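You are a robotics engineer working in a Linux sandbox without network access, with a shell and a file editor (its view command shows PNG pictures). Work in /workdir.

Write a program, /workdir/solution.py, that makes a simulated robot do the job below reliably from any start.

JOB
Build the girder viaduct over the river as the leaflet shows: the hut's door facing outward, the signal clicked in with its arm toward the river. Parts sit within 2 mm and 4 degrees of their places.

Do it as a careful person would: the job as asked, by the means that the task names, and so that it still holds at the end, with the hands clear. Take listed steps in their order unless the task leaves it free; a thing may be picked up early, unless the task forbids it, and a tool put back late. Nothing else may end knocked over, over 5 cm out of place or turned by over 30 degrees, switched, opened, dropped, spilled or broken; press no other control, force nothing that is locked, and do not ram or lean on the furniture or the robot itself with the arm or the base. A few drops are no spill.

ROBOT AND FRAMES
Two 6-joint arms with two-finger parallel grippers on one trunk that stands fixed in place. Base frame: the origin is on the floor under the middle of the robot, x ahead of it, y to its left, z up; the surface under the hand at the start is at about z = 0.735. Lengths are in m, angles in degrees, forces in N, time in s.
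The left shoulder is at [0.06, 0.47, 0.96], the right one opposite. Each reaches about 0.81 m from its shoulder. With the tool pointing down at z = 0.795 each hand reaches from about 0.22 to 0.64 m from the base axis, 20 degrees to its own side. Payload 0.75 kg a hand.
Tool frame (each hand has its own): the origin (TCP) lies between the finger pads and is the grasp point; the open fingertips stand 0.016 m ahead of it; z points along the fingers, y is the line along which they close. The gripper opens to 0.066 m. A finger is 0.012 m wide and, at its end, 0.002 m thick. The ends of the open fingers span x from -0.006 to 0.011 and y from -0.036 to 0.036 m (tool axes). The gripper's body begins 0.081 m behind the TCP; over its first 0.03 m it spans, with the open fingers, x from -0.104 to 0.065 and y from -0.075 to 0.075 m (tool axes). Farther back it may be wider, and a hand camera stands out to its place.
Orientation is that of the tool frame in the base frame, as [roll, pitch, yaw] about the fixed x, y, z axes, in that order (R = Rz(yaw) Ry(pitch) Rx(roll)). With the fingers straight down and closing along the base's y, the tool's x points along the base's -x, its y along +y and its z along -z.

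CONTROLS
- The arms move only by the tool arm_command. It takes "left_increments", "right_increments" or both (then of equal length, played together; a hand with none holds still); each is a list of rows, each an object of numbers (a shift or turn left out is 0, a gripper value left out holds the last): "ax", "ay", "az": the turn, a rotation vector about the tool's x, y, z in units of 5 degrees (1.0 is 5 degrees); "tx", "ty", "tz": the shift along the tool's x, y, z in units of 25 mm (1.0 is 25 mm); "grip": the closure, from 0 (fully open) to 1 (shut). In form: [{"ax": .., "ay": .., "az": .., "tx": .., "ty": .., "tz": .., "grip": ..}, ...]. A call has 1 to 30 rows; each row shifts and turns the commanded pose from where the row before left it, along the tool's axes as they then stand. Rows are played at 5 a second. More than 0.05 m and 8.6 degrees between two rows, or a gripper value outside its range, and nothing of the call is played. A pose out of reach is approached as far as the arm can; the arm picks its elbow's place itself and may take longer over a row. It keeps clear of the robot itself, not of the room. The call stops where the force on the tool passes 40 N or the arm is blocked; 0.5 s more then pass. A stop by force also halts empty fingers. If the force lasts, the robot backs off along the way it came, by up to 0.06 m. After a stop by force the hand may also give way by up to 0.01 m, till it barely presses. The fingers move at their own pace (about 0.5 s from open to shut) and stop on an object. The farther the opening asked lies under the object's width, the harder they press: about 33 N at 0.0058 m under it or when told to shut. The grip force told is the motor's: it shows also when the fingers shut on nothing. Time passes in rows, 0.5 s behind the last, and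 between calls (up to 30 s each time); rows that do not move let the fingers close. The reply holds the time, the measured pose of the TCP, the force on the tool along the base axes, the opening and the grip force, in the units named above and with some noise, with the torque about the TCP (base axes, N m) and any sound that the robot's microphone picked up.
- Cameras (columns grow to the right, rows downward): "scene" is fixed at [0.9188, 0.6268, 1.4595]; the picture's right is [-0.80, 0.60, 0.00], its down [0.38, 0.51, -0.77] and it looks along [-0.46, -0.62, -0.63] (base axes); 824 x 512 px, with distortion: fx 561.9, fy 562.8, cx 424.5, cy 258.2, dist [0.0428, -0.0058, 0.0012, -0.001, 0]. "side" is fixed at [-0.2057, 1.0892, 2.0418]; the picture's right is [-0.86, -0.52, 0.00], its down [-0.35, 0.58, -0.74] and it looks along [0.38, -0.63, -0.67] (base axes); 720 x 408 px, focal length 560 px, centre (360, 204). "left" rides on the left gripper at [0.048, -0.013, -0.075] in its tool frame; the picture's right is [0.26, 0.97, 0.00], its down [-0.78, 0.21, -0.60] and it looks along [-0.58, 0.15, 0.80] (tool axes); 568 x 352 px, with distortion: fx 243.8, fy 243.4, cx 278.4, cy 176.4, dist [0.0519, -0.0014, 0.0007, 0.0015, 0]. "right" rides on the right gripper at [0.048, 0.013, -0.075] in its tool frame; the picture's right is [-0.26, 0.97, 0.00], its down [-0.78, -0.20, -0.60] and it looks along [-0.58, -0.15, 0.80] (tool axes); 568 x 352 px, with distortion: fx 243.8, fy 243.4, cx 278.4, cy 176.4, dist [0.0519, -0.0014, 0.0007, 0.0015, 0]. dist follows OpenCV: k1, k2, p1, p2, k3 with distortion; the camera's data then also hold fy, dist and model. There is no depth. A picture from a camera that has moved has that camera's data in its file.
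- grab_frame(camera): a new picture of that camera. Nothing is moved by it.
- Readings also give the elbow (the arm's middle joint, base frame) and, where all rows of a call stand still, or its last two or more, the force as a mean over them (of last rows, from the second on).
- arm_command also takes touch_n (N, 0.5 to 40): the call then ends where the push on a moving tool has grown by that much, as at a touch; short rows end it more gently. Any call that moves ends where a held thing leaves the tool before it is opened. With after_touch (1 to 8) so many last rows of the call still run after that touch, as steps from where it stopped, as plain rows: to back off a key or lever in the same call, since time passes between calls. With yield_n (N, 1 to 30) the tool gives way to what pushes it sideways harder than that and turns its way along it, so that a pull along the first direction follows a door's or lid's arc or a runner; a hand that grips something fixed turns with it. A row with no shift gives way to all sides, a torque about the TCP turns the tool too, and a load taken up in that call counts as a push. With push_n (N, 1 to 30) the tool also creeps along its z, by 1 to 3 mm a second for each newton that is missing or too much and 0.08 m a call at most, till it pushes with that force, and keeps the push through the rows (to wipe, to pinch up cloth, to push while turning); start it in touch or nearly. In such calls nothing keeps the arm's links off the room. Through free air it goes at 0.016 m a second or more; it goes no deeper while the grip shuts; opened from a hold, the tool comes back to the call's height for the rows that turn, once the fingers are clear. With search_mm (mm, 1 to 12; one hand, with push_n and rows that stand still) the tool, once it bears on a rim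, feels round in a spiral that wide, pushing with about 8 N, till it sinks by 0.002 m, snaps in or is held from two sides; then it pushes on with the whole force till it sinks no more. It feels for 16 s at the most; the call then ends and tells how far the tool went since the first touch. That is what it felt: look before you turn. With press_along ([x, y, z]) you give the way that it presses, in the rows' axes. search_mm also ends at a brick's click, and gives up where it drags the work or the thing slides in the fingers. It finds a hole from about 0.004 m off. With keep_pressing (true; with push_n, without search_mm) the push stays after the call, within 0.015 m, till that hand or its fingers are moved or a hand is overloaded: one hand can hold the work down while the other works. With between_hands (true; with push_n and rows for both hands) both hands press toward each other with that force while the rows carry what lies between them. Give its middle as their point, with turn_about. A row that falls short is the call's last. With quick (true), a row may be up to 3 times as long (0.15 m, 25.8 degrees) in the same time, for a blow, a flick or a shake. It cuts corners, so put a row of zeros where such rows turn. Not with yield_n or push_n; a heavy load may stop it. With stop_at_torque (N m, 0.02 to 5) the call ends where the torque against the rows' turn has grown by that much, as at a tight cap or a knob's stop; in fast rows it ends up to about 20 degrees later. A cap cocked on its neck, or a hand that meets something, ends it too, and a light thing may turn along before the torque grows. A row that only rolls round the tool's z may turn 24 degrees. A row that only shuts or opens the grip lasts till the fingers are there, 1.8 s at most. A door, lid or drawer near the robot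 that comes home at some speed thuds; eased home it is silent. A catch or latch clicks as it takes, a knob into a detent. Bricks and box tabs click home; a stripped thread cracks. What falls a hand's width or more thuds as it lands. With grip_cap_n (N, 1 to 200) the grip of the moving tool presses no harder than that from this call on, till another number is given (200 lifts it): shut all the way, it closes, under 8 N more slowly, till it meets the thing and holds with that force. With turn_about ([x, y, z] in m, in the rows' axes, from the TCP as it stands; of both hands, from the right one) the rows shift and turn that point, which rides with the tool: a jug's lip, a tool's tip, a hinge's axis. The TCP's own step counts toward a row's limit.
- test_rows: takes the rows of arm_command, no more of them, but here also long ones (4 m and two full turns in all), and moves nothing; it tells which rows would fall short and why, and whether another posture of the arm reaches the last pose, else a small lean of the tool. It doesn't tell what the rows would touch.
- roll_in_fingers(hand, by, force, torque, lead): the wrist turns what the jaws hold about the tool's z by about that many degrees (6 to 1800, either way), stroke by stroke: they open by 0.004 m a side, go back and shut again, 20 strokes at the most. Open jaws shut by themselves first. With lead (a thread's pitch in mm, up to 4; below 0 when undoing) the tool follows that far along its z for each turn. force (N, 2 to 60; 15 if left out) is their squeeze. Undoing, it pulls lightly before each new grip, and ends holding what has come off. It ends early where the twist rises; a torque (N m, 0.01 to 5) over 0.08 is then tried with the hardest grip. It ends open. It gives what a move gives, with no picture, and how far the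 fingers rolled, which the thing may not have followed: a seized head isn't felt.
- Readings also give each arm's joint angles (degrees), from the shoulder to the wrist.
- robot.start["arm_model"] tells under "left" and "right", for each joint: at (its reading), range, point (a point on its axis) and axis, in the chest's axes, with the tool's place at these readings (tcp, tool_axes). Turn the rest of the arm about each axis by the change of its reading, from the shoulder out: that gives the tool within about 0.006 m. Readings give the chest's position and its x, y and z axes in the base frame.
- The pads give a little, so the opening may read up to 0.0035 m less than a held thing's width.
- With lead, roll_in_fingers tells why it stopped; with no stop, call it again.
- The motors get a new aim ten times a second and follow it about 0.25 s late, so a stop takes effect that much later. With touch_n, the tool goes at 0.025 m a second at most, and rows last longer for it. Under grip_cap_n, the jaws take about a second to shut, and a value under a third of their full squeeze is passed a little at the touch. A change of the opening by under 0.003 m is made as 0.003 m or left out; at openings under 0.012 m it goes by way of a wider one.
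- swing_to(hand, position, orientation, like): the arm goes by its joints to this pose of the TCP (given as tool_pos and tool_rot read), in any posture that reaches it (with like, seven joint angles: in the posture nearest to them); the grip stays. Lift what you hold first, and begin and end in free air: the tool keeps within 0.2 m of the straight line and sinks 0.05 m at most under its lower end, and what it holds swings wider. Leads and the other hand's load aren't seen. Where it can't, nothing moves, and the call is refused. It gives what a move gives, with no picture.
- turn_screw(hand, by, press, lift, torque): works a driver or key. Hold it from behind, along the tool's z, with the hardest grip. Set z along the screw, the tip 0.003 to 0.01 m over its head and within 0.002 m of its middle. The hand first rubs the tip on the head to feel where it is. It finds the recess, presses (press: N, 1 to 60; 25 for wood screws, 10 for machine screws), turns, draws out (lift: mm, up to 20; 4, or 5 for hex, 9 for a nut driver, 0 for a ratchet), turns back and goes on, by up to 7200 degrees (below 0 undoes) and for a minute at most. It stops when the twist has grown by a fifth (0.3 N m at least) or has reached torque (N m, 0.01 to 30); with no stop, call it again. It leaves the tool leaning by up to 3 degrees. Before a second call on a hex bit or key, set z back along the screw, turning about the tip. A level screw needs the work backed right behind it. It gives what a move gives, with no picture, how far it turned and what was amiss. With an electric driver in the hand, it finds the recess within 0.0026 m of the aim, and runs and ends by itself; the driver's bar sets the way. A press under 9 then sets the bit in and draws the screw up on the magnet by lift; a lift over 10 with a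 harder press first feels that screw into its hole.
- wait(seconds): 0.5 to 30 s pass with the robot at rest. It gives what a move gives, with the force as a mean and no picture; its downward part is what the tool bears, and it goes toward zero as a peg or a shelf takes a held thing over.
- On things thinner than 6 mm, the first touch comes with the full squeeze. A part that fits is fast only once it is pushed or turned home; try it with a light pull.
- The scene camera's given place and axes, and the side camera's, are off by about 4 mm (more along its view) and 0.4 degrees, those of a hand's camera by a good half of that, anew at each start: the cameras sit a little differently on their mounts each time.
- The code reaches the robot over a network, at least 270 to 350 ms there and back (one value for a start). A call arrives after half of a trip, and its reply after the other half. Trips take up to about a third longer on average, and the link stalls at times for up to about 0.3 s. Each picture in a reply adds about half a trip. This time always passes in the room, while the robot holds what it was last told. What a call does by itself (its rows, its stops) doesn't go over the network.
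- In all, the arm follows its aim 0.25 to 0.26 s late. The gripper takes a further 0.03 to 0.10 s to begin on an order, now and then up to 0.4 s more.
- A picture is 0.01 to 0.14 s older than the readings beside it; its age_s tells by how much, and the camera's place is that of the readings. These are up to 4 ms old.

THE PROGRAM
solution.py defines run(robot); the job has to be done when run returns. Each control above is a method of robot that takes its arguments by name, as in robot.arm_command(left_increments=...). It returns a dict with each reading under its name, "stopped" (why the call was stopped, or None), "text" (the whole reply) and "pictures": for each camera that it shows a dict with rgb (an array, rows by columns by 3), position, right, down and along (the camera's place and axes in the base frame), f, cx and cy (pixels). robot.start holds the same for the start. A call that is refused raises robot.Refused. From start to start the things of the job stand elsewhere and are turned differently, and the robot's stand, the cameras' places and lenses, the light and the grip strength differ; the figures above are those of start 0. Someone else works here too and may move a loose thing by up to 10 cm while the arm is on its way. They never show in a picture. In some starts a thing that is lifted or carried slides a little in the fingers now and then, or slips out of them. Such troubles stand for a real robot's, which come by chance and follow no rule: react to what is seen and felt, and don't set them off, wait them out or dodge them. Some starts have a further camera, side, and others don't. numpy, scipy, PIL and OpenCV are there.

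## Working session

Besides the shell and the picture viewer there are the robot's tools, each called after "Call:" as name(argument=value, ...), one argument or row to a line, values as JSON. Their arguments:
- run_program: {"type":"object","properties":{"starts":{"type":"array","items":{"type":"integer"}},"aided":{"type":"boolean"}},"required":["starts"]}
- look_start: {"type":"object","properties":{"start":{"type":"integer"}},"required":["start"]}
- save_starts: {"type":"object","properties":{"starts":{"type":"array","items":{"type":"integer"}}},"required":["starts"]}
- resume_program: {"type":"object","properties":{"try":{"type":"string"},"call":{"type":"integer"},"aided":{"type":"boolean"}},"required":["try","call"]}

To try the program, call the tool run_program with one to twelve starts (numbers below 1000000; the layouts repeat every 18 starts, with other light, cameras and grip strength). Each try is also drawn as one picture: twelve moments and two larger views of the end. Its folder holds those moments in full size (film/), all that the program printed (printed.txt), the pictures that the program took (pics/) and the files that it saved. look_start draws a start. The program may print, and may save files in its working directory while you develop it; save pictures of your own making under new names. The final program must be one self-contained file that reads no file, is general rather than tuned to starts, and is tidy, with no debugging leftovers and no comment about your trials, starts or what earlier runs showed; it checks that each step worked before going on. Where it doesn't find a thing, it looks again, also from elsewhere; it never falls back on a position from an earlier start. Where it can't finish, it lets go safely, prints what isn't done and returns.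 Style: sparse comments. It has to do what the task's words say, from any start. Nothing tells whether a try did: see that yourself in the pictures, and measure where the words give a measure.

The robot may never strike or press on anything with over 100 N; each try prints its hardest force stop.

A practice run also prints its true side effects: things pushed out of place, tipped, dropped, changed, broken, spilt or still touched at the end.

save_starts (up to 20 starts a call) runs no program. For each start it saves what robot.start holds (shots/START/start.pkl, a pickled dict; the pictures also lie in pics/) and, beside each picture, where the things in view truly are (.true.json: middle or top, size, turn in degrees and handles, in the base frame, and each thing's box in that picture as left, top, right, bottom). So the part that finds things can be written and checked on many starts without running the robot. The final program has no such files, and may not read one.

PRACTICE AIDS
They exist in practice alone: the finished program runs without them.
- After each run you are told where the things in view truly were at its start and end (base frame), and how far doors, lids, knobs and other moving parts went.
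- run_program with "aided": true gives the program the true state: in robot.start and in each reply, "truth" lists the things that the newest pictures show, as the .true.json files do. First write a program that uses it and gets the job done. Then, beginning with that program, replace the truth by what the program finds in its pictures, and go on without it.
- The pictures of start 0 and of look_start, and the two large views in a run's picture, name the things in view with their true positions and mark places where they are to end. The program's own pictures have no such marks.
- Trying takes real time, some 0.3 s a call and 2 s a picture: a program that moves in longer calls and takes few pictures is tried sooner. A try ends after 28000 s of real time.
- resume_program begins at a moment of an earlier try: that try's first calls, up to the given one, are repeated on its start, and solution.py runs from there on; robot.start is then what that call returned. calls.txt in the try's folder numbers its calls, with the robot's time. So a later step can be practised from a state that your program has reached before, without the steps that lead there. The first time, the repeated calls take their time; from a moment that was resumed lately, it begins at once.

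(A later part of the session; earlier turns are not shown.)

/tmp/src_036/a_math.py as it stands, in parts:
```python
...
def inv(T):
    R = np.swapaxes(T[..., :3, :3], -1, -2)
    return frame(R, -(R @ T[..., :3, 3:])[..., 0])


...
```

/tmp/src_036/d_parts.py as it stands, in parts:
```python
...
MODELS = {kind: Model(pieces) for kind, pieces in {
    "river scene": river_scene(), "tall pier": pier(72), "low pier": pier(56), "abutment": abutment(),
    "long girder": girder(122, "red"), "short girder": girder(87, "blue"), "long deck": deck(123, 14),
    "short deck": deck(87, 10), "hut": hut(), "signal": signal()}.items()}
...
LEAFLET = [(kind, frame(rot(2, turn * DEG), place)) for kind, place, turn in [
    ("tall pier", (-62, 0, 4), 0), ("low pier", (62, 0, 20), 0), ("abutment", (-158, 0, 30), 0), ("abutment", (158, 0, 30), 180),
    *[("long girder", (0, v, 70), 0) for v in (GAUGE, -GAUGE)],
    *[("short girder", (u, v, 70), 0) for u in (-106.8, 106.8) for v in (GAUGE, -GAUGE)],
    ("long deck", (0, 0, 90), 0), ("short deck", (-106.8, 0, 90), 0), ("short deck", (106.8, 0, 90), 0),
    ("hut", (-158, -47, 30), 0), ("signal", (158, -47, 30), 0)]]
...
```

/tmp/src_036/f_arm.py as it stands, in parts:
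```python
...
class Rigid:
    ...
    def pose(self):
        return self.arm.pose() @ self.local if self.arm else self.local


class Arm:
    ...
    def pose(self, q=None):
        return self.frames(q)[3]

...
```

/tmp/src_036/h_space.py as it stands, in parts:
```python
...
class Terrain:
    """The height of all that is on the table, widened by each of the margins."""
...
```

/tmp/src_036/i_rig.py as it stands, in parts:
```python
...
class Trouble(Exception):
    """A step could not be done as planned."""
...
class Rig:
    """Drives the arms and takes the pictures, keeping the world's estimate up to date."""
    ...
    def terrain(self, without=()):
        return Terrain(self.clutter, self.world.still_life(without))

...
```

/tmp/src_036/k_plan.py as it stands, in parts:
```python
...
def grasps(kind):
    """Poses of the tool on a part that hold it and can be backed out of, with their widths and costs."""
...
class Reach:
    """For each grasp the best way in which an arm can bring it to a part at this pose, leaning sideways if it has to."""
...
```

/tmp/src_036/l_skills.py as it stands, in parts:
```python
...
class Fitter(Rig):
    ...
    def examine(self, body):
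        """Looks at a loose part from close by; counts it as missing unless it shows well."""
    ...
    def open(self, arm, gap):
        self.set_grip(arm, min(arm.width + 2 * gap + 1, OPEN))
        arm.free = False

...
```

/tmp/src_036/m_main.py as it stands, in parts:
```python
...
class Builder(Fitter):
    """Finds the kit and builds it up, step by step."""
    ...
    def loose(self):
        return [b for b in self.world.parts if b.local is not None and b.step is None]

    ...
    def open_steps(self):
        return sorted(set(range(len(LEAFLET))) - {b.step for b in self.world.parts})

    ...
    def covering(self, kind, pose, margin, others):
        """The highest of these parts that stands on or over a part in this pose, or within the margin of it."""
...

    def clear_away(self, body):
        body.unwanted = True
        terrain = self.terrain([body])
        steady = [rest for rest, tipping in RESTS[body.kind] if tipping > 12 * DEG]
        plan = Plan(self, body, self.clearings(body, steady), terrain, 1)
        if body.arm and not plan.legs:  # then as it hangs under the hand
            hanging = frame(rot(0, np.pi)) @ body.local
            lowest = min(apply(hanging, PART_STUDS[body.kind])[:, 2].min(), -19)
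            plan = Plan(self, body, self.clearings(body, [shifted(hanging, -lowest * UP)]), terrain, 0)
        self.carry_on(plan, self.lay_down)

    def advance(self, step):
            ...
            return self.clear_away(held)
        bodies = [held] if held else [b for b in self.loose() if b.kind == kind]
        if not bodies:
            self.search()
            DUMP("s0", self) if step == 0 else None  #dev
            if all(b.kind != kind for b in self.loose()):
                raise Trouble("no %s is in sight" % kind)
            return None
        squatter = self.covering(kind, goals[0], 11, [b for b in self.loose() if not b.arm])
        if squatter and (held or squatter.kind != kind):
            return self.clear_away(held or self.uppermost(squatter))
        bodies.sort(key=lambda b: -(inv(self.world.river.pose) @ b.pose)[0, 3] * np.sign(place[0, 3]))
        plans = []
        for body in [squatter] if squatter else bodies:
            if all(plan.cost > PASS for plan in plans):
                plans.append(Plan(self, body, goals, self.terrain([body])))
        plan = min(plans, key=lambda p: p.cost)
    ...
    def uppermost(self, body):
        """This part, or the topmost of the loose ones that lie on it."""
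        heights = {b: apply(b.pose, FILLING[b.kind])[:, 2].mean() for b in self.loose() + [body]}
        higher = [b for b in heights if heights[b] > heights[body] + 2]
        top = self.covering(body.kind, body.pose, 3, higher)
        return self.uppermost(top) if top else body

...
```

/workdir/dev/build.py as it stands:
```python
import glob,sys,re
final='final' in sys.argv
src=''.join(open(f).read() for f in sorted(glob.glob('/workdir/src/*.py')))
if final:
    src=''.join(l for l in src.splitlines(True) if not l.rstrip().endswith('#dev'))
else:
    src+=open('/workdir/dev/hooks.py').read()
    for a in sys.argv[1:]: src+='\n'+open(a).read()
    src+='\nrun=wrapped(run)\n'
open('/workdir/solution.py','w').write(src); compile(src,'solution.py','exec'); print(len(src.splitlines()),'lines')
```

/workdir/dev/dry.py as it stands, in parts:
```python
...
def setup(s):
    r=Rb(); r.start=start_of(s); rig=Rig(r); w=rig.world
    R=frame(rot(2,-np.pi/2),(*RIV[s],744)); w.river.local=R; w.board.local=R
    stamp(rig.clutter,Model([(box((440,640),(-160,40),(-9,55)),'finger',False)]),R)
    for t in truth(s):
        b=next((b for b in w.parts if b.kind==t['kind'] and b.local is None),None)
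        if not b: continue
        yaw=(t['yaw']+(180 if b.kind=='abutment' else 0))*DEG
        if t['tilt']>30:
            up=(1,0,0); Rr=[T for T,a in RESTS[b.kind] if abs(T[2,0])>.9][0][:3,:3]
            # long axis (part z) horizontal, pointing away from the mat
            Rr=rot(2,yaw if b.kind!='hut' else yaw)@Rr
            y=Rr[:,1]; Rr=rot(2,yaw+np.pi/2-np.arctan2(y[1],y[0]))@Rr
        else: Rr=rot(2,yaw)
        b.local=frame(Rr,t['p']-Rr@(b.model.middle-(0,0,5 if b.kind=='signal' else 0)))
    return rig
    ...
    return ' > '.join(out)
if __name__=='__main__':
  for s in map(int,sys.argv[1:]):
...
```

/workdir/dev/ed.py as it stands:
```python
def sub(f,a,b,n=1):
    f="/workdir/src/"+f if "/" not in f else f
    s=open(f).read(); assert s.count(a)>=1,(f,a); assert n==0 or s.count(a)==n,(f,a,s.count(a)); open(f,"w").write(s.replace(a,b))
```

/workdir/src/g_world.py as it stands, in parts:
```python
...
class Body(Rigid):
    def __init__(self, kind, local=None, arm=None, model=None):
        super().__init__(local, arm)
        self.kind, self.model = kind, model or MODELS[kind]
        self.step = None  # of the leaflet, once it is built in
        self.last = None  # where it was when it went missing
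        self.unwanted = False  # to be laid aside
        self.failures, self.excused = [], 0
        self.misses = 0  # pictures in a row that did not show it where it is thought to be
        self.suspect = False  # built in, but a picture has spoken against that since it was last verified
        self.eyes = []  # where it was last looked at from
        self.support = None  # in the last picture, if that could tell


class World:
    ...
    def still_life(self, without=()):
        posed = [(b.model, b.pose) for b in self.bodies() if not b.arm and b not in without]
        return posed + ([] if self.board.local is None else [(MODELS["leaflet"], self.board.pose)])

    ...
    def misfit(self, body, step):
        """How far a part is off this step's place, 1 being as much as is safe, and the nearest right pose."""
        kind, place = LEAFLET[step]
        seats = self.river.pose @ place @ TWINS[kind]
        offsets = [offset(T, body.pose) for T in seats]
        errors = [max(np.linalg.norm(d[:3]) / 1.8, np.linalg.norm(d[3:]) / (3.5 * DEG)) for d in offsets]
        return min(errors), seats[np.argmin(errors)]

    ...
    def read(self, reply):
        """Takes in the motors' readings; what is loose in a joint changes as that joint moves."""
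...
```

```bash
cd /workdir && cat > /tmp/edit5.py <<'E'
import sys
sys.path.insert(0,"dev")
from ed import sub
sub("g_world.py",'''        self.unwanted = False  # to be laid aside
''','''        self.unwanted = False  # to be laid aside
        self.vetted, self.hemmed = np.zeros(3), False  # where it lay when last vetted, and if the work would wall it in there
''')
sub("m_main.py",'''    def clear_away(self, body):
        body.unwanted = True
''','''    def holds(self, body, terrain):
        """How many grasps on this part the hands can reach."""
        poses, widths, _ = grasps(body.kind)
        return sum(np.isfinite(Reach(arm, body.kind, body.pose, poses, widths, terrain, True).cost).sum()
                   for arm in self.arms.values())

    def hemmed_in(self, body):
        """Whether the parts to be built before this loose one would leave hardly any way to take it."""
        world = self.world
        if np.linalg.norm(body.pose[:3, 3] - body.vetted) > 10:
            body.vetted, body.hemmed = body.pose[:3, 3], False
            steps = [step for step in self.open_steps() if LEAFLET[step][0] == body.kind]
            if steps and min(world.misfit(body, step)[0] for step in steps) > 8:
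                work = [(MODELS[kind], world.river.pose @ place) for kind, place in LEAFLET[:steps[-1]]]
                later = self.holds(body, Terrain(self.clutter, world.still_life(world.parts) + work))
                body.hemmed = later < 4 and later < self.holds(body, self.terrain(world.parts))
                LOG("vetted", body.kind, later, body.hemmed) if later < 12 else None  #dev
            if body.hemmed:
                self.examine(body)
        return body.hemmed and body.local is not None

    def obstacle(self, body):
        """What to lay aside next so as to get this part out: itself, a neighbour, or the part that was built in last."""
        near = sorted((b for b in self.loose() if b is not body), key=lambda b: np.linalg.norm((b.pose - body.pose)[:2, 3]))[:3]
        built = sorted((b for b in self.world.parts if b.step is not None), key=lambda b: -b.step)
        for away in [[], *([b] for b in near), near, built + near]:
            if self.holds(body, self.terrain([body] + away)):
                return (away + [body])[0]
        return None

    def clear_away(self, body):
        body.unwanted, body.step = True, None
''')
sub("m_main.py",'''        squatter = self.covering(kind, goals[0], 11,''','''        for body in [] if held else self.loose():
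            obstacle = self.hemmed_in(body) and self.obstacle(body)
            if obstacle:
                return self.clear_away(self.uppermost(obstacle))
            if body.local is None:
                raise Trouble("the %s is not where it was" % body.kind)
        squatter = self.covering(kind, goals[0], 11,''')
E
python /tmp/edit5.py && python dev/lint.py && cat > /tmp/t5.py <<'E'
import sys
A=list(map(int,sys.argv[1:])); sys.argv=['x']
exec(open('/workdir/dev/dry.py').read().replace("__name__=='__main__'","False").replace("rig=Rig(r)","rig=Builder(r)"))
Builder.examine=lambda s,b:None
for s in A:
    rig=setup(s); t=time.time(); out=[]
    LOG=lambda *a:out.append(a[1:])
    for b in rig.loose():
        if rig.hemmed_in(b):
            o=rig.obstacle(b); out.append(('->',o and o.kind,(inv(rig.world.river.pose)@b.pose)[:2,3].round().tolist()))
    print(s,'%.0fs'%(time.time()-t),[' '.join(map(str,o)) for o in out],flush=True)
E
(python /tmp/t5.py 0 1 2 3 4 5 6 7 8 > /tmp/d1.txt 2>&1 &) ; python /tmp/t5.py 9 10 11 12 13 14 15 16 17 > /tmp/d2.txt 2>&1; sleep 8; cat /tmp/d1.txt /tmp/d2.txt | cut -c1-200
```

```text
unused names [('__len__', [561])]
undefined []
unread attrs []
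2546 lines; >125: []
comments 58 docstrings 128
0 12s []
1 2s []
2 3s []
3 4s []
4 3s []
5 3s []
6 3s []
7 3s []
8 3s []
9 12s []
10 3s []
11 4s []
12 3s []
13 3s []
14 3s ['short deck 1 False']
15 3s ['long girder 2 True', '-> long girder [-2.0, 90.0]']
16 3s []
17 3s []
```

```bash
cd /workdir && ls && wc -l src/*.py
```

```text
dev
exp
pics
runs
shots
solution.py
src
start0
    91 src/a_math.py
    23 src/b_tones.py
   144 src/c_solids.py
   192 src/d_parts.py
   195 src/e_view.py
   110 src/f_arm.py
   323 src/g_world.py
    83 src/h_space.py
   242 src/i_rig.py
   306 src/j_find.py
   217 src/k_plan.py
   335 src/l_skills.py
   318 src/m_main.py
  2579 total
```

```bash
cd /workdir && cat src/m_main.py
```

```text
# ---------------------------------------------------------------- the job

PATIENCE = 7000  # seconds


class Builder(Fitter):
    """Finds the kit and builds it up, step by step."""

    def overhead(self):
        """The free space if anything might stand anywhere."""
        terrain = self.terrain()
        terrain.layers = np.maximum(terrain.layers, MAT + 125)
        return terrain

    def rise(self, arm, terrain):
        """Takes a hand up by the shortest way into the free space of this terrain."""
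        shape, T = probe(arm.hand, arm.width), arm.pose()
        inward = unit((arm.base.local[:3, 3] - T[:3, 3]) * (1, 1, 0))
        moves = sorted((h * UP + d * inward for h in range(0, 300, 30) for d in (0, 50, 110)), key=np.linalg.norm)
        postures = limited(arm.solve(np.array([shifted(T, move) for move in moves])))
        postures = postures[~self.blocked(arm, postures, terrain, shape, 1)]
        if not len(postures) or np.abs(postures[0] - arm.joints).max() > DEG:
            self.travel(arm, postures[0] if len(postures) else PARKED)

    def survey(self, points, count):
        """Pictures from above that show these points from several sides."""
        rng, terrain = self.world.rng, self.overhead()
        options = []
        for arm in self.arms.values():
            self.rise(arm, terrain)
            spots = points[rng.permutation(len(points))[:min(24, 2 * count)]]
            q = np.concatenate([self.viewpoints(arm, spot, rng.uniform(250, 285) / np.sin(dip * DEG), [dip], terrain)
                                for spot in spots for dip in (55, 75)])
            q = q[rng.permutation(len(q))[:700]]
            sharp, lines = self.sightlines(arm, q, points)
            options += [(arm, *option) for option in zip(q, np.minimum(sharp / 0.75, 1) ** 2, lines)]
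        if not options:
            return []
        sharp, lines = (np.array([option[k] for option in options], np.float32) for k in (2, 3))
        need, chosen = np.ones_like(sharp), []
        for _ in range(count):
            k = np.argmax((sharp * need).sum(1))
            chosen.append(options[k][:2])
            parallel = np.exp(((lines * lines[k]).sum(2) - 1) / 0.15)
            need *= 1 - sharp[k] * (0.55 + 0.42 * parallel)
        views = []
        for arm in self.arms.values():
            todo = [q for owner, q in chosen if owner is arm]
            if todo:
                self.park(self.other(arm))
            while todo:
                k = np.argmin([np.abs(q - arm.joints).sum() for q in todo])
                self.travel(arm, todo.pop(k), terrain, grip=14)
                views.append(self.look(arm.hand))
        return views

    def missing(self):
        return [b for b in self.world.parts if b.local is None]

    def loose(self):
        return [b for b in self.world.parts if b.local is not None and b.step is None]

    def held(self):
        return next((b for b in self.world.parts if b.arm), None)

    def open_steps(self):
        return sorted(set(range(len(LEAFLET))) - {b.step for b in self.world.parts})

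    def search(self, centre=None):
        """Looks for the missing parts around a place, or all over the table."""
        world = self.world
        local = grid(np.arange(-490, 491, 28), np.arange(-230, 181, 28), 0).reshape(-1, 3)
        points = apply(world.river.pose, local[(local[:, 1] < 116) | (np.abs(local[:, 0]) > 210)])
        if centre is not None:
            distance = np.linalg.norm((points - centre)[:, :2], axis=1)
            points = points[distance < distance.min() + 130]
        views = self.survey(points, 14 if centre is None else 4)
        if centre is None:
            for arm in self.arms.values():
                self.park(arm)
        views.append(self.look("scene"))
        low, high = points.min(0)[:2] - 20, points.max(0)[:2] + 20
        doubtful = []
        for sure, again in ((0.7, False), (0.62, False), (0.56, True)):
            if again and doubtful:
                views += self.survey(np.array([fit.pose[:3, 3] for fit in doubtful]), 1 + 2 * min(len(doubtful), 3))
            elif again:
                break
            for view in views:
                self.restate(view)
            doubtful = find_parts(world, views, self.terrain(), low, high, sure)
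            LOG("search", centre, sure, "missing", [b.kind for b in self.missing()], [(f.kind, round(float(f.support), 2)) for f in doubtful])  #dev
            if not self.missing():
                break
        if centre is None:
            self.clutter = np.maximum(self.fixtures, strange_things(world, views))
            cv2.imwrite("clutter.png", np.uint8(np.clip((self.terrain().bare - 725) * 2.5, 0, 255))[::-1, ::-1])  #dev

    def get_bearings(self):
        world = self.world
        views = {camera: View(picture) for camera, picture in self.robot.start["pictures"].items()}
        for hand in HANDS:
            world.track(views[hand], hand, world.jaws[hand])
        for turn in (0, 30, 55, None):
            if lock_on_river(world, views):
                break
            if turn is None:
                raise Trouble("the river scene is nowhere to be seen")
            for side, arm in zip(SIDES, self.arms.values()):
                self.rise(arm, self.overhead())
                self.travel(arm, PARKED + np.array([side * turn, 0, -20, 0, 15, 0]) * DEG, self.overhead())
            views = {camera: self.picture(camera) for camera in views}
        for camera, view in views.items():
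            world.observe(view, camera)

    def take_stock(self):
        """Follows up on parts that seem to have moved, and brings the list of what is built up to date."""
        world = self.world
        for body in world.parts[::-1]:
            if body.step is not None and not self.burden(body):
                urgent = not self.held() or {body, *self.bearers(body.step)} & set(self.bearers(self.open_steps()[0]))
                if urgent and (body.suspect or body.misses > 1):
                    LOG("suspect", body.kind, body.step, body.misses)  #dev
                    self.verify(body)
            elif body in self.loose() and not self.held() and body.misses > 1:
                LOG("suspect", body.kind, body.step, body.misses)  #dev
                self.examine(body)
        for body in self.missing():
            if body.local is None and body.last is not None and not self.held():
                centre, body.last = body.last, None
                self.search(centre)
        for step, (kind, _) in enumerate(LEAFLET):
            borne = len(self.bearers(step)) == len(BEARERS.get(step, ()))
            for body in world.parts:
                if body.step == step and not borne:
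                    body.step = None
            for body in self.loose():
                fast = not body.arm and (kind != "signal" or self.snapped)
                if body.kind == kind and borne and fast and step in self.open_steps() and world.misfit(body, step)[0] < 1:
                    body.step = step

    def covering(self, kind, pose, margin, others):
        """The highest of these parts that stands on or over a part in this pose, or within the margin of it."""
        points = apply(pose, PART_STUDS[kind])
        for other in sorted(others, key=lambda b: -b.pose[2, 3]):
            d = apply(other.pose, PART_STUDS[other.kind])[:, None] - points
            if ((np.linalg.norm(d[..., :2], axis=2) < margin) & (d[..., 2] > 0)).any():
                return other
        return None

    def clearings(self, body, rests):
        """Some poses in which this part could be left on the mat in one of these ways, away from the others."""
        world, terrain = self.world, self.terrain([body])
        spots = apply(world.river.pose, grid(np.arange(-340, 341, 20), np.arange(-180, 81, 20), 0).reshape(-1, 3))
        poses = frame(rot(2, world.rng.uniform(0, 2 * np.pi, 2000)), spots[world.rng.integers(len(spots), size=2000)])
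        poses = poses @ np.array(rests)[world.rng.integers(len(rests), size=2000) * (world.rng.random(2000) < 0.5)]
        points = apply(poses, PART_STUDS[body.kind])
        margin = (terrain.layers[(slice(None), *terrain.cells(points))].max(2) < MAT + 2).sum(0)
        margin[np.abs(terrain.bare[terrain.cells(points)] - MAT).max(1) > 2] = 0
        order = np.argsort(np.linalg.norm(poses[:, :3, 3] - body.pose[:3, 3], axis=1) - 200 * np.minimum(margin, 5))
        return poses[order[margin[order] > 2][:150:5]]

    def carry_on(self, plan, finish):
        """Does the next leg of a plan."""
        LOG("PLAN", self.open_steps()[:1], plan.body.kind, "aside" * plan.body.unwanted, DESC(plan))  #dev
        if not plan.legs:
            if not plan.body.arm:
                self.world.lose(plan.body)
            raise Trouble("there is no way to move the " + plan.body.kind)
        if not plan.body.arm:
            self.pick(plan)
        elif len(plan.legs) > 1:
            self.hand_over(plan)
        else:
            finish(plan)

    def holds(self, body, terrain):
        """How many grasps on this part the hands can reach."""
        poses, widths, _ = grasps(body.kind)
        return sum(np.isfinite(Reach(arm, body.kind, body.pose, poses, widths, terrain, True).cost).sum()
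                   for arm in self.arms.values())

    def hemmed_in(self, body):
        """Whether the parts to be built before this loose one would leave hardly any way to take it."""
        world = self.world
        if np.linalg.norm(body.pose[:3, 3] - body.vetted) > 10:
            body.vetted, body.hemmed = body.pose[:3, 3], False
            steps = [step for step in self.open_steps() if LEAFLET[step][0] == body.kind]
            if steps and min(world.misfit(body, step)[0] for step in steps) > 8:
                work = [(MODELS[kind], world.river.pose @ place) for kind, place in LEAFLET[:steps[-1]]]
                later = self.holds(body, Terrain(self.clutter, world.still_life(world.parts) + work))
                body.hemmed = later < 4 and later < self.holds(body, self.terrain(world.parts))
                LOG("vetted", body.kind, later, body.hemmed) if later < 12 else None  #dev
            if body.hemmed:
                self.examine(body)
        return body.hemmed and body.local is not None

    def obstacle(self, body):
        """What to lay aside next so as to get this part out: itself, a neighbour, or the part that was built in last."""
        near = sorted((b for b in self.loose() if b is not body), key=lambda b: np.linalg.norm((b.pose - body.pose)[:2, 3]))[:3]
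        built = sorted((b for b in self.world.parts if b.step is not None), key=lambda b: -b.step)
        for away in [[], *([b] for b in near), near, built + near]:
            if self.holds(body, self.terrain([body] + away)):
                return (away + [body])[0]
        return None

    def clear_away(self, body):
        body.unwanted, body.step = True, None
        terrain = self.terrain([body])
        steady = [rest for rest, tipping in RESTS[body.kind] if tipping > 12 * DEG]
        plan = Plan(self, body, self.clearings(body, steady), terrain, 1)
        if body.arm and not plan.legs:  # then as it hangs under the hand
            hanging = frame(rot(0, np.pi)) @ body.local
            lowest = min(apply(hanging, PART_STUDS[body.kind])[:, 2].min(), -19)
            plan = Plan(self, body, self.clearings(body, [shifted(hanging, -lowest * UP)]), terrain, 0)
        self.carry_on(plan, self.lay_down)

    def advance(self, step):
        """Does the next thing that this step of the leaflet needs."""
        kind, place = LEAFLET[step]
        goals, held = self.world.river.pose @ place @ TWINS[kind], self.held()
        if held and (held.unwanted or held.kind != kind or len(held.failures) > 2 + held.excused):
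            held.excused = len(held.failures)
            return self.clear_away(held)
        bodies = [held] if held else [b for b in self.loose() if b.kind == kind]
        if not bodies:
            self.search()
            DUMP("s0", self) if step == 0 else None  #dev
            if all(b.kind != kind for b in self.loose()):
                raise Trouble("no %s is in sight" % kind)
            return None
        for body in [] if held else self.loose():
            obstacle = self.hemmed_in(body) and self.obstacle(body)
            if obstacle:
                return self.clear_away(self.uppermost(obstacle))
            if body.local is None:
                raise Trouble("the %s is not where it was" % body.kind)
        squatter = self.covering(kind, goals[0], 11, [b for b in self.loose() if not b.arm])
        if squatter and (held or squatter.kind != kind):
            return self.clear_away(held or self.uppermost(squatter))
        bodies.sort(key=lambda b: -(inv(self.world.river.pose) @ b.pose)[0, 3] * np.sign(place[0, 3]))
        plans = []
        for body in [squatter] if squatter else bodies:
            if all(plan.cost > PASS for plan in plans):
                plans.append(Plan(self, body, goals, self.terrain([body])))
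        plan = min(plans, key=lambda p: p.cost)
        if not held and self.uppermost(plan.body) is not plan.body:
            return self.clear_away(self.uppermost(plan.body))
        if not plan.legs:
            return self.clear_away(held or self.hindrance(plan.body, goals))
        plan.body.unwanted = False
        self.carry_on(plan, lambda last: self.seat(last, step))
        DUMP("s%d" % (step + 1), self) if plan.body.step == step else None  #dev

    def uppermost(self, body):
        """This part, or the topmost of the loose ones that lie on it."""
        heights = {b: apply(b.pose, FILLING[b.kind])[:, 2].mean() for b in self.loose() + [body]}
        higher = [b for b in heights if heights[b] > heights[body] + 2]
        top = self.covering(body.kind, body.pose, 3, higher)
        return self.uppermost(top) if top else body

    def hindrance(self, body, goals):
        """A neighbour without which this part could be brought to its goal, else the part itself."""
        others = [b for b in self.loose() if b is not body]
        others.sort(key=lambda b: min(np.linalg.norm((b.pose - T)[:2, 3]) for T in (body.pose, goals[0])))
        return next((b for b in others[:3] if Plan(self, body, goals, self.terrain([body, b]), 2).legs), body)

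    def inspect(self):
        """Looks the finished work over."""
        parts = self.world.parts
        self.survey(np.array([body.pose[:3, 3] for body in parts]), 4)
        LOG("INSPECT", [round(float(self.world.misfit(b, b.step)[0]), 1) for b in parts], [b.misses for b in parts])  #dev
        for body in parts:
            body.suspect |= self.world.amiss(body)
        self.take_stock()

    def build(self):
        setbacks = np.zeros(len(LEAFLET) + 1)
        while setbacks.max() < 12 and self.clock < PATIENCE:
            try:
                self.take_stock()
                if not self.open_steps():
                    self.inspect()
                if not self.open_steps():
                    return
                setbacks[self.open_steps()[0]] += 0.2
                self.advance(self.open_steps()[0])
            except Exception as trouble:
                print("Trying again:", trouble)
                LOG("TROUBLE", trouble if isinstance(trouble, Trouble) else "BUG " + traceback.format_exc())  #dev
                setbacks[(self.open_steps() + [-1])[0]] += 1

    def knock_off(self):
        """Puts down what is still held and takes the hands away."""
        for _ in range(10):
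            try:
                if self.held():
                    self.clear_away(self.held())
                    continue
                for arm in self.arms.values():
                    self.park(arm)
                return
            except Exception as trouble:
                print("While clearing up:", trouble)


def run(robot):
    builder = Builder(robot)
    try:
        builder.get_bearings()
        builder.build()
    except Trouble as trouble:
        print("Stopped:", trouble)
    builder.knock_off()
    left = [LEAFLET[step][0] for step in builder.open_steps()]
    print("Not built in: " + ", ".join(left) if left else "The viaduct is built.")
```

```bash
cd /workdir && cp -r src /tmp/src_037 2>/dev/null; python dev/build.py && python dev/lint.py; wc -l solution.py; cat dev/hooks.py | head -80; df -h /workdir | tail -1; free -m
```

```text
2676 lines
unused names [('__len__', [561])]
undefined []
unread attrs []
2546 lines; >125: []
comments 58 docstrings 128
2676 solution.py

import pickle, time, traceback, io, copy
np.set_printoptions(suppress=True, precision=1, linewidth=200)
FITS = []; ROUTED = []; SPENT = {}
TAPE, RECS, T0 = [], [], [time.time(), 0.0]
def degs(d): return " ".join("%.1f" % x for x in np.r_[d[:3], d[3:] / DEG])
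def DESC(p):
    out = ['%s w%.0f c%s' % (a.hand[0], p.widths[k], np.round(apply(p.poses[k], PINCH[None])[0]).astype(int).tolist()) for a, k, _ in p.legs]
    if p.legs:
        a, k, _ = p.legs[-1]; T = p.end @ p.poses[k]
        out.append('lean %.0f tilt %.0f lee %.0f elb %.0f gap %.0f' % (np.linalg.norm(offset(p.end, p.goal)[3:]) / DEG, np.arccos(-T[2, 2]) / DEG, leeway(a.solve(T)) / DEG, a.solve(T)[2] / DEG, p.gap))
    return ' > '.join(out) + ' cost %.1f' % p.cost
def LOG(*a):
    with open("log.txt", "a") as f:
        print("%4d %5.0f %4.0f" % (len(TAPE), T0[1], time.time() - T0[0]), *[round(float(x), 2) if isinstance(x, (float, np.floating)) else x for x in a], file=f)
def REC(*a): RECS.append(copy.deepcopy(a))
class Pk(pickle.Pickler):
    def persistent_id(self, o):
        if isinstance(o, Model):
            for k, m in list(MODELS.items()) + [(("F", s), m) for s, m in FINGERS.items()] + [(("P", s), m) for s, m in PALMS.items()] + [(("U", 0), UPPER_ARM), (("L", 0), FOREARM)]:
                if m is o: return ("model", k)
        if isinstance(o, type) and globals().get(o.__name__) is o and o.__module__ == Model.__module__: return ("class", o.__name__)
        if isinstance(o, Proxy): return ("none", 0)
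    def reducer_override(self, o):
        if isinstance(o, View):
            d = dict(o.__dict__, distances=None, maps={}); d["rgb"] = o.rgb.astype(np.float16)
            return (object.__new__, (View,), d)
        return NotImplemented
def DUMP(name, o):
    with open(name + ".pkl", "wb") as f: Pk(f).dump(o)
    LOG("dumped", name)
class Proxy:
    def __init__(s, robot): s._r = robot; s.start = robot.start; s.Refused = robot.Refused
    def __getattr__(s, name):
        f = getattr(s._r, name)
        def call(**k):
            if time.time() - T0[0] > LIMIT[0]: raise SystemError("dev time limit")
            t = time.time(); r = f(**k); t = time.time() - t; T0[1] = r.get("clock", T0[1])
            with open("tape.bin", "ab") as o: pickle.dump((name, k, r, t), o)
            TAPE.append((name, k, {a: b for a, b in r.items() if a != "pictures"})); SPENT[name] = SPENT.get(name, 0) + t; return r
        return call
class Unpk(pickle.Unpickler):
    def persistent_load(self, p):
        if p[0] == "none": return None
        if p[0] == "class": return globals()[p[1]]
        k = p[1]
        return MODELS[k] if isinstance(k, str) else {"F": FINGERS, "P": PALMS, "U": [UPPER_ARM], "L": [FOREARM]}[k[0]][k[1]]
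def LOAD(f, robot):
    rig = Unpk(open("/workdir/runs/" + f + ".pkl", "rb")).load(); rig.robot = robot
    for v in getattr(rig, "lenses", {}).values(): v.rgb = v.rgb.astype(np.float32)
    if not hasattr(rig, "lenses"):
        st = pickle.load(open("/workdir/shots/%d/start.pkl" % (int(f.split("/")[0].split("start")[1]) % 18), "rb"))
        rig.lenses = {h: View(st["pictures"][h]) for h in HANDS}; rig.spotter, rig.snapped, rig.clock, rig.fixtures = None, False, 0, rig.clutter
        for a in rig.arms.values(): a.dip = 0
        for b in rig.world.parts: b.unwanted, b.excused = False, 0
    return rig
def wrapped(inner):
    def run(robot):
        T0[0] = time.time(); TAPE.clear(); RECS.clear()
        try: inner(Proxy(robot))
        except Exception:
            LOG(traceback.format_exc()); print(traceback.format_exc()[-350:])
        finally:
            LOG("end, MB", __import__("resource").getrusage(0).ru_maxrss // 1024, "cpu", time.process_time(), {k: int(v) for k, v in SPENT.items()}); pickle.dump((robot.start, TAPE), open("tape.pkl", "wb")); pickle.dump(RECS, open("recs.pkl", "wb"))
    return run
def SHOW(w, v):
    im = (255 * (cv2.resize(v.rgb, None, fx=2, fy=2, interpolation=cv2.INTER_CUBIC).clip(0, 255) / 255) ** .75).astype(np.uint8)
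    for _, e, _ in w.sight(v, v.camera, w.bodies()):
        for q, c in zip(e.pixel, e.measure(2.5).match(np.zeros(len(e)), .8)[0]):
            cv2.circle(im, tuple(((q + .5) * 8 - 2).astype(int)), 4, (255, 0, 255) if c > .4 else (0, 255, 255), -1, cv2.LINE_AA, 2)
    cv2.imwrite("o%04d.jpg" % len(TAPE), im[..., ::-1], [1, 88])
def TRUE(w, body):
    T = [t for t in TAPE[-1][2].get("truth", []) if t["name"].split()[-1] == body.kind.split()[-1]]
    c = apply(body.pose, body.model.middle[None])[0]
    if T:
        t = min(T, key=lambda t: np.linalg.norm(np.array(t["centre"]) * 1000 - c))
        LOG("   true", t["centre"], t["yaw"], t["tilt"], "est", c, np.arctan2(body.pose[1, 0], body.pose[0, 0]) / DEG, np.arccos(min(1, body.pose[2, 2])) / DEG)

import fcntl, ctypes, gc
def gated(inner):
/dev/vda        252G   23G   59G  28% /
               total        used        free      shared  buff/cache   available
Mem:            3984         320        3728          13         119        3664
Swap:              0           0           0
```

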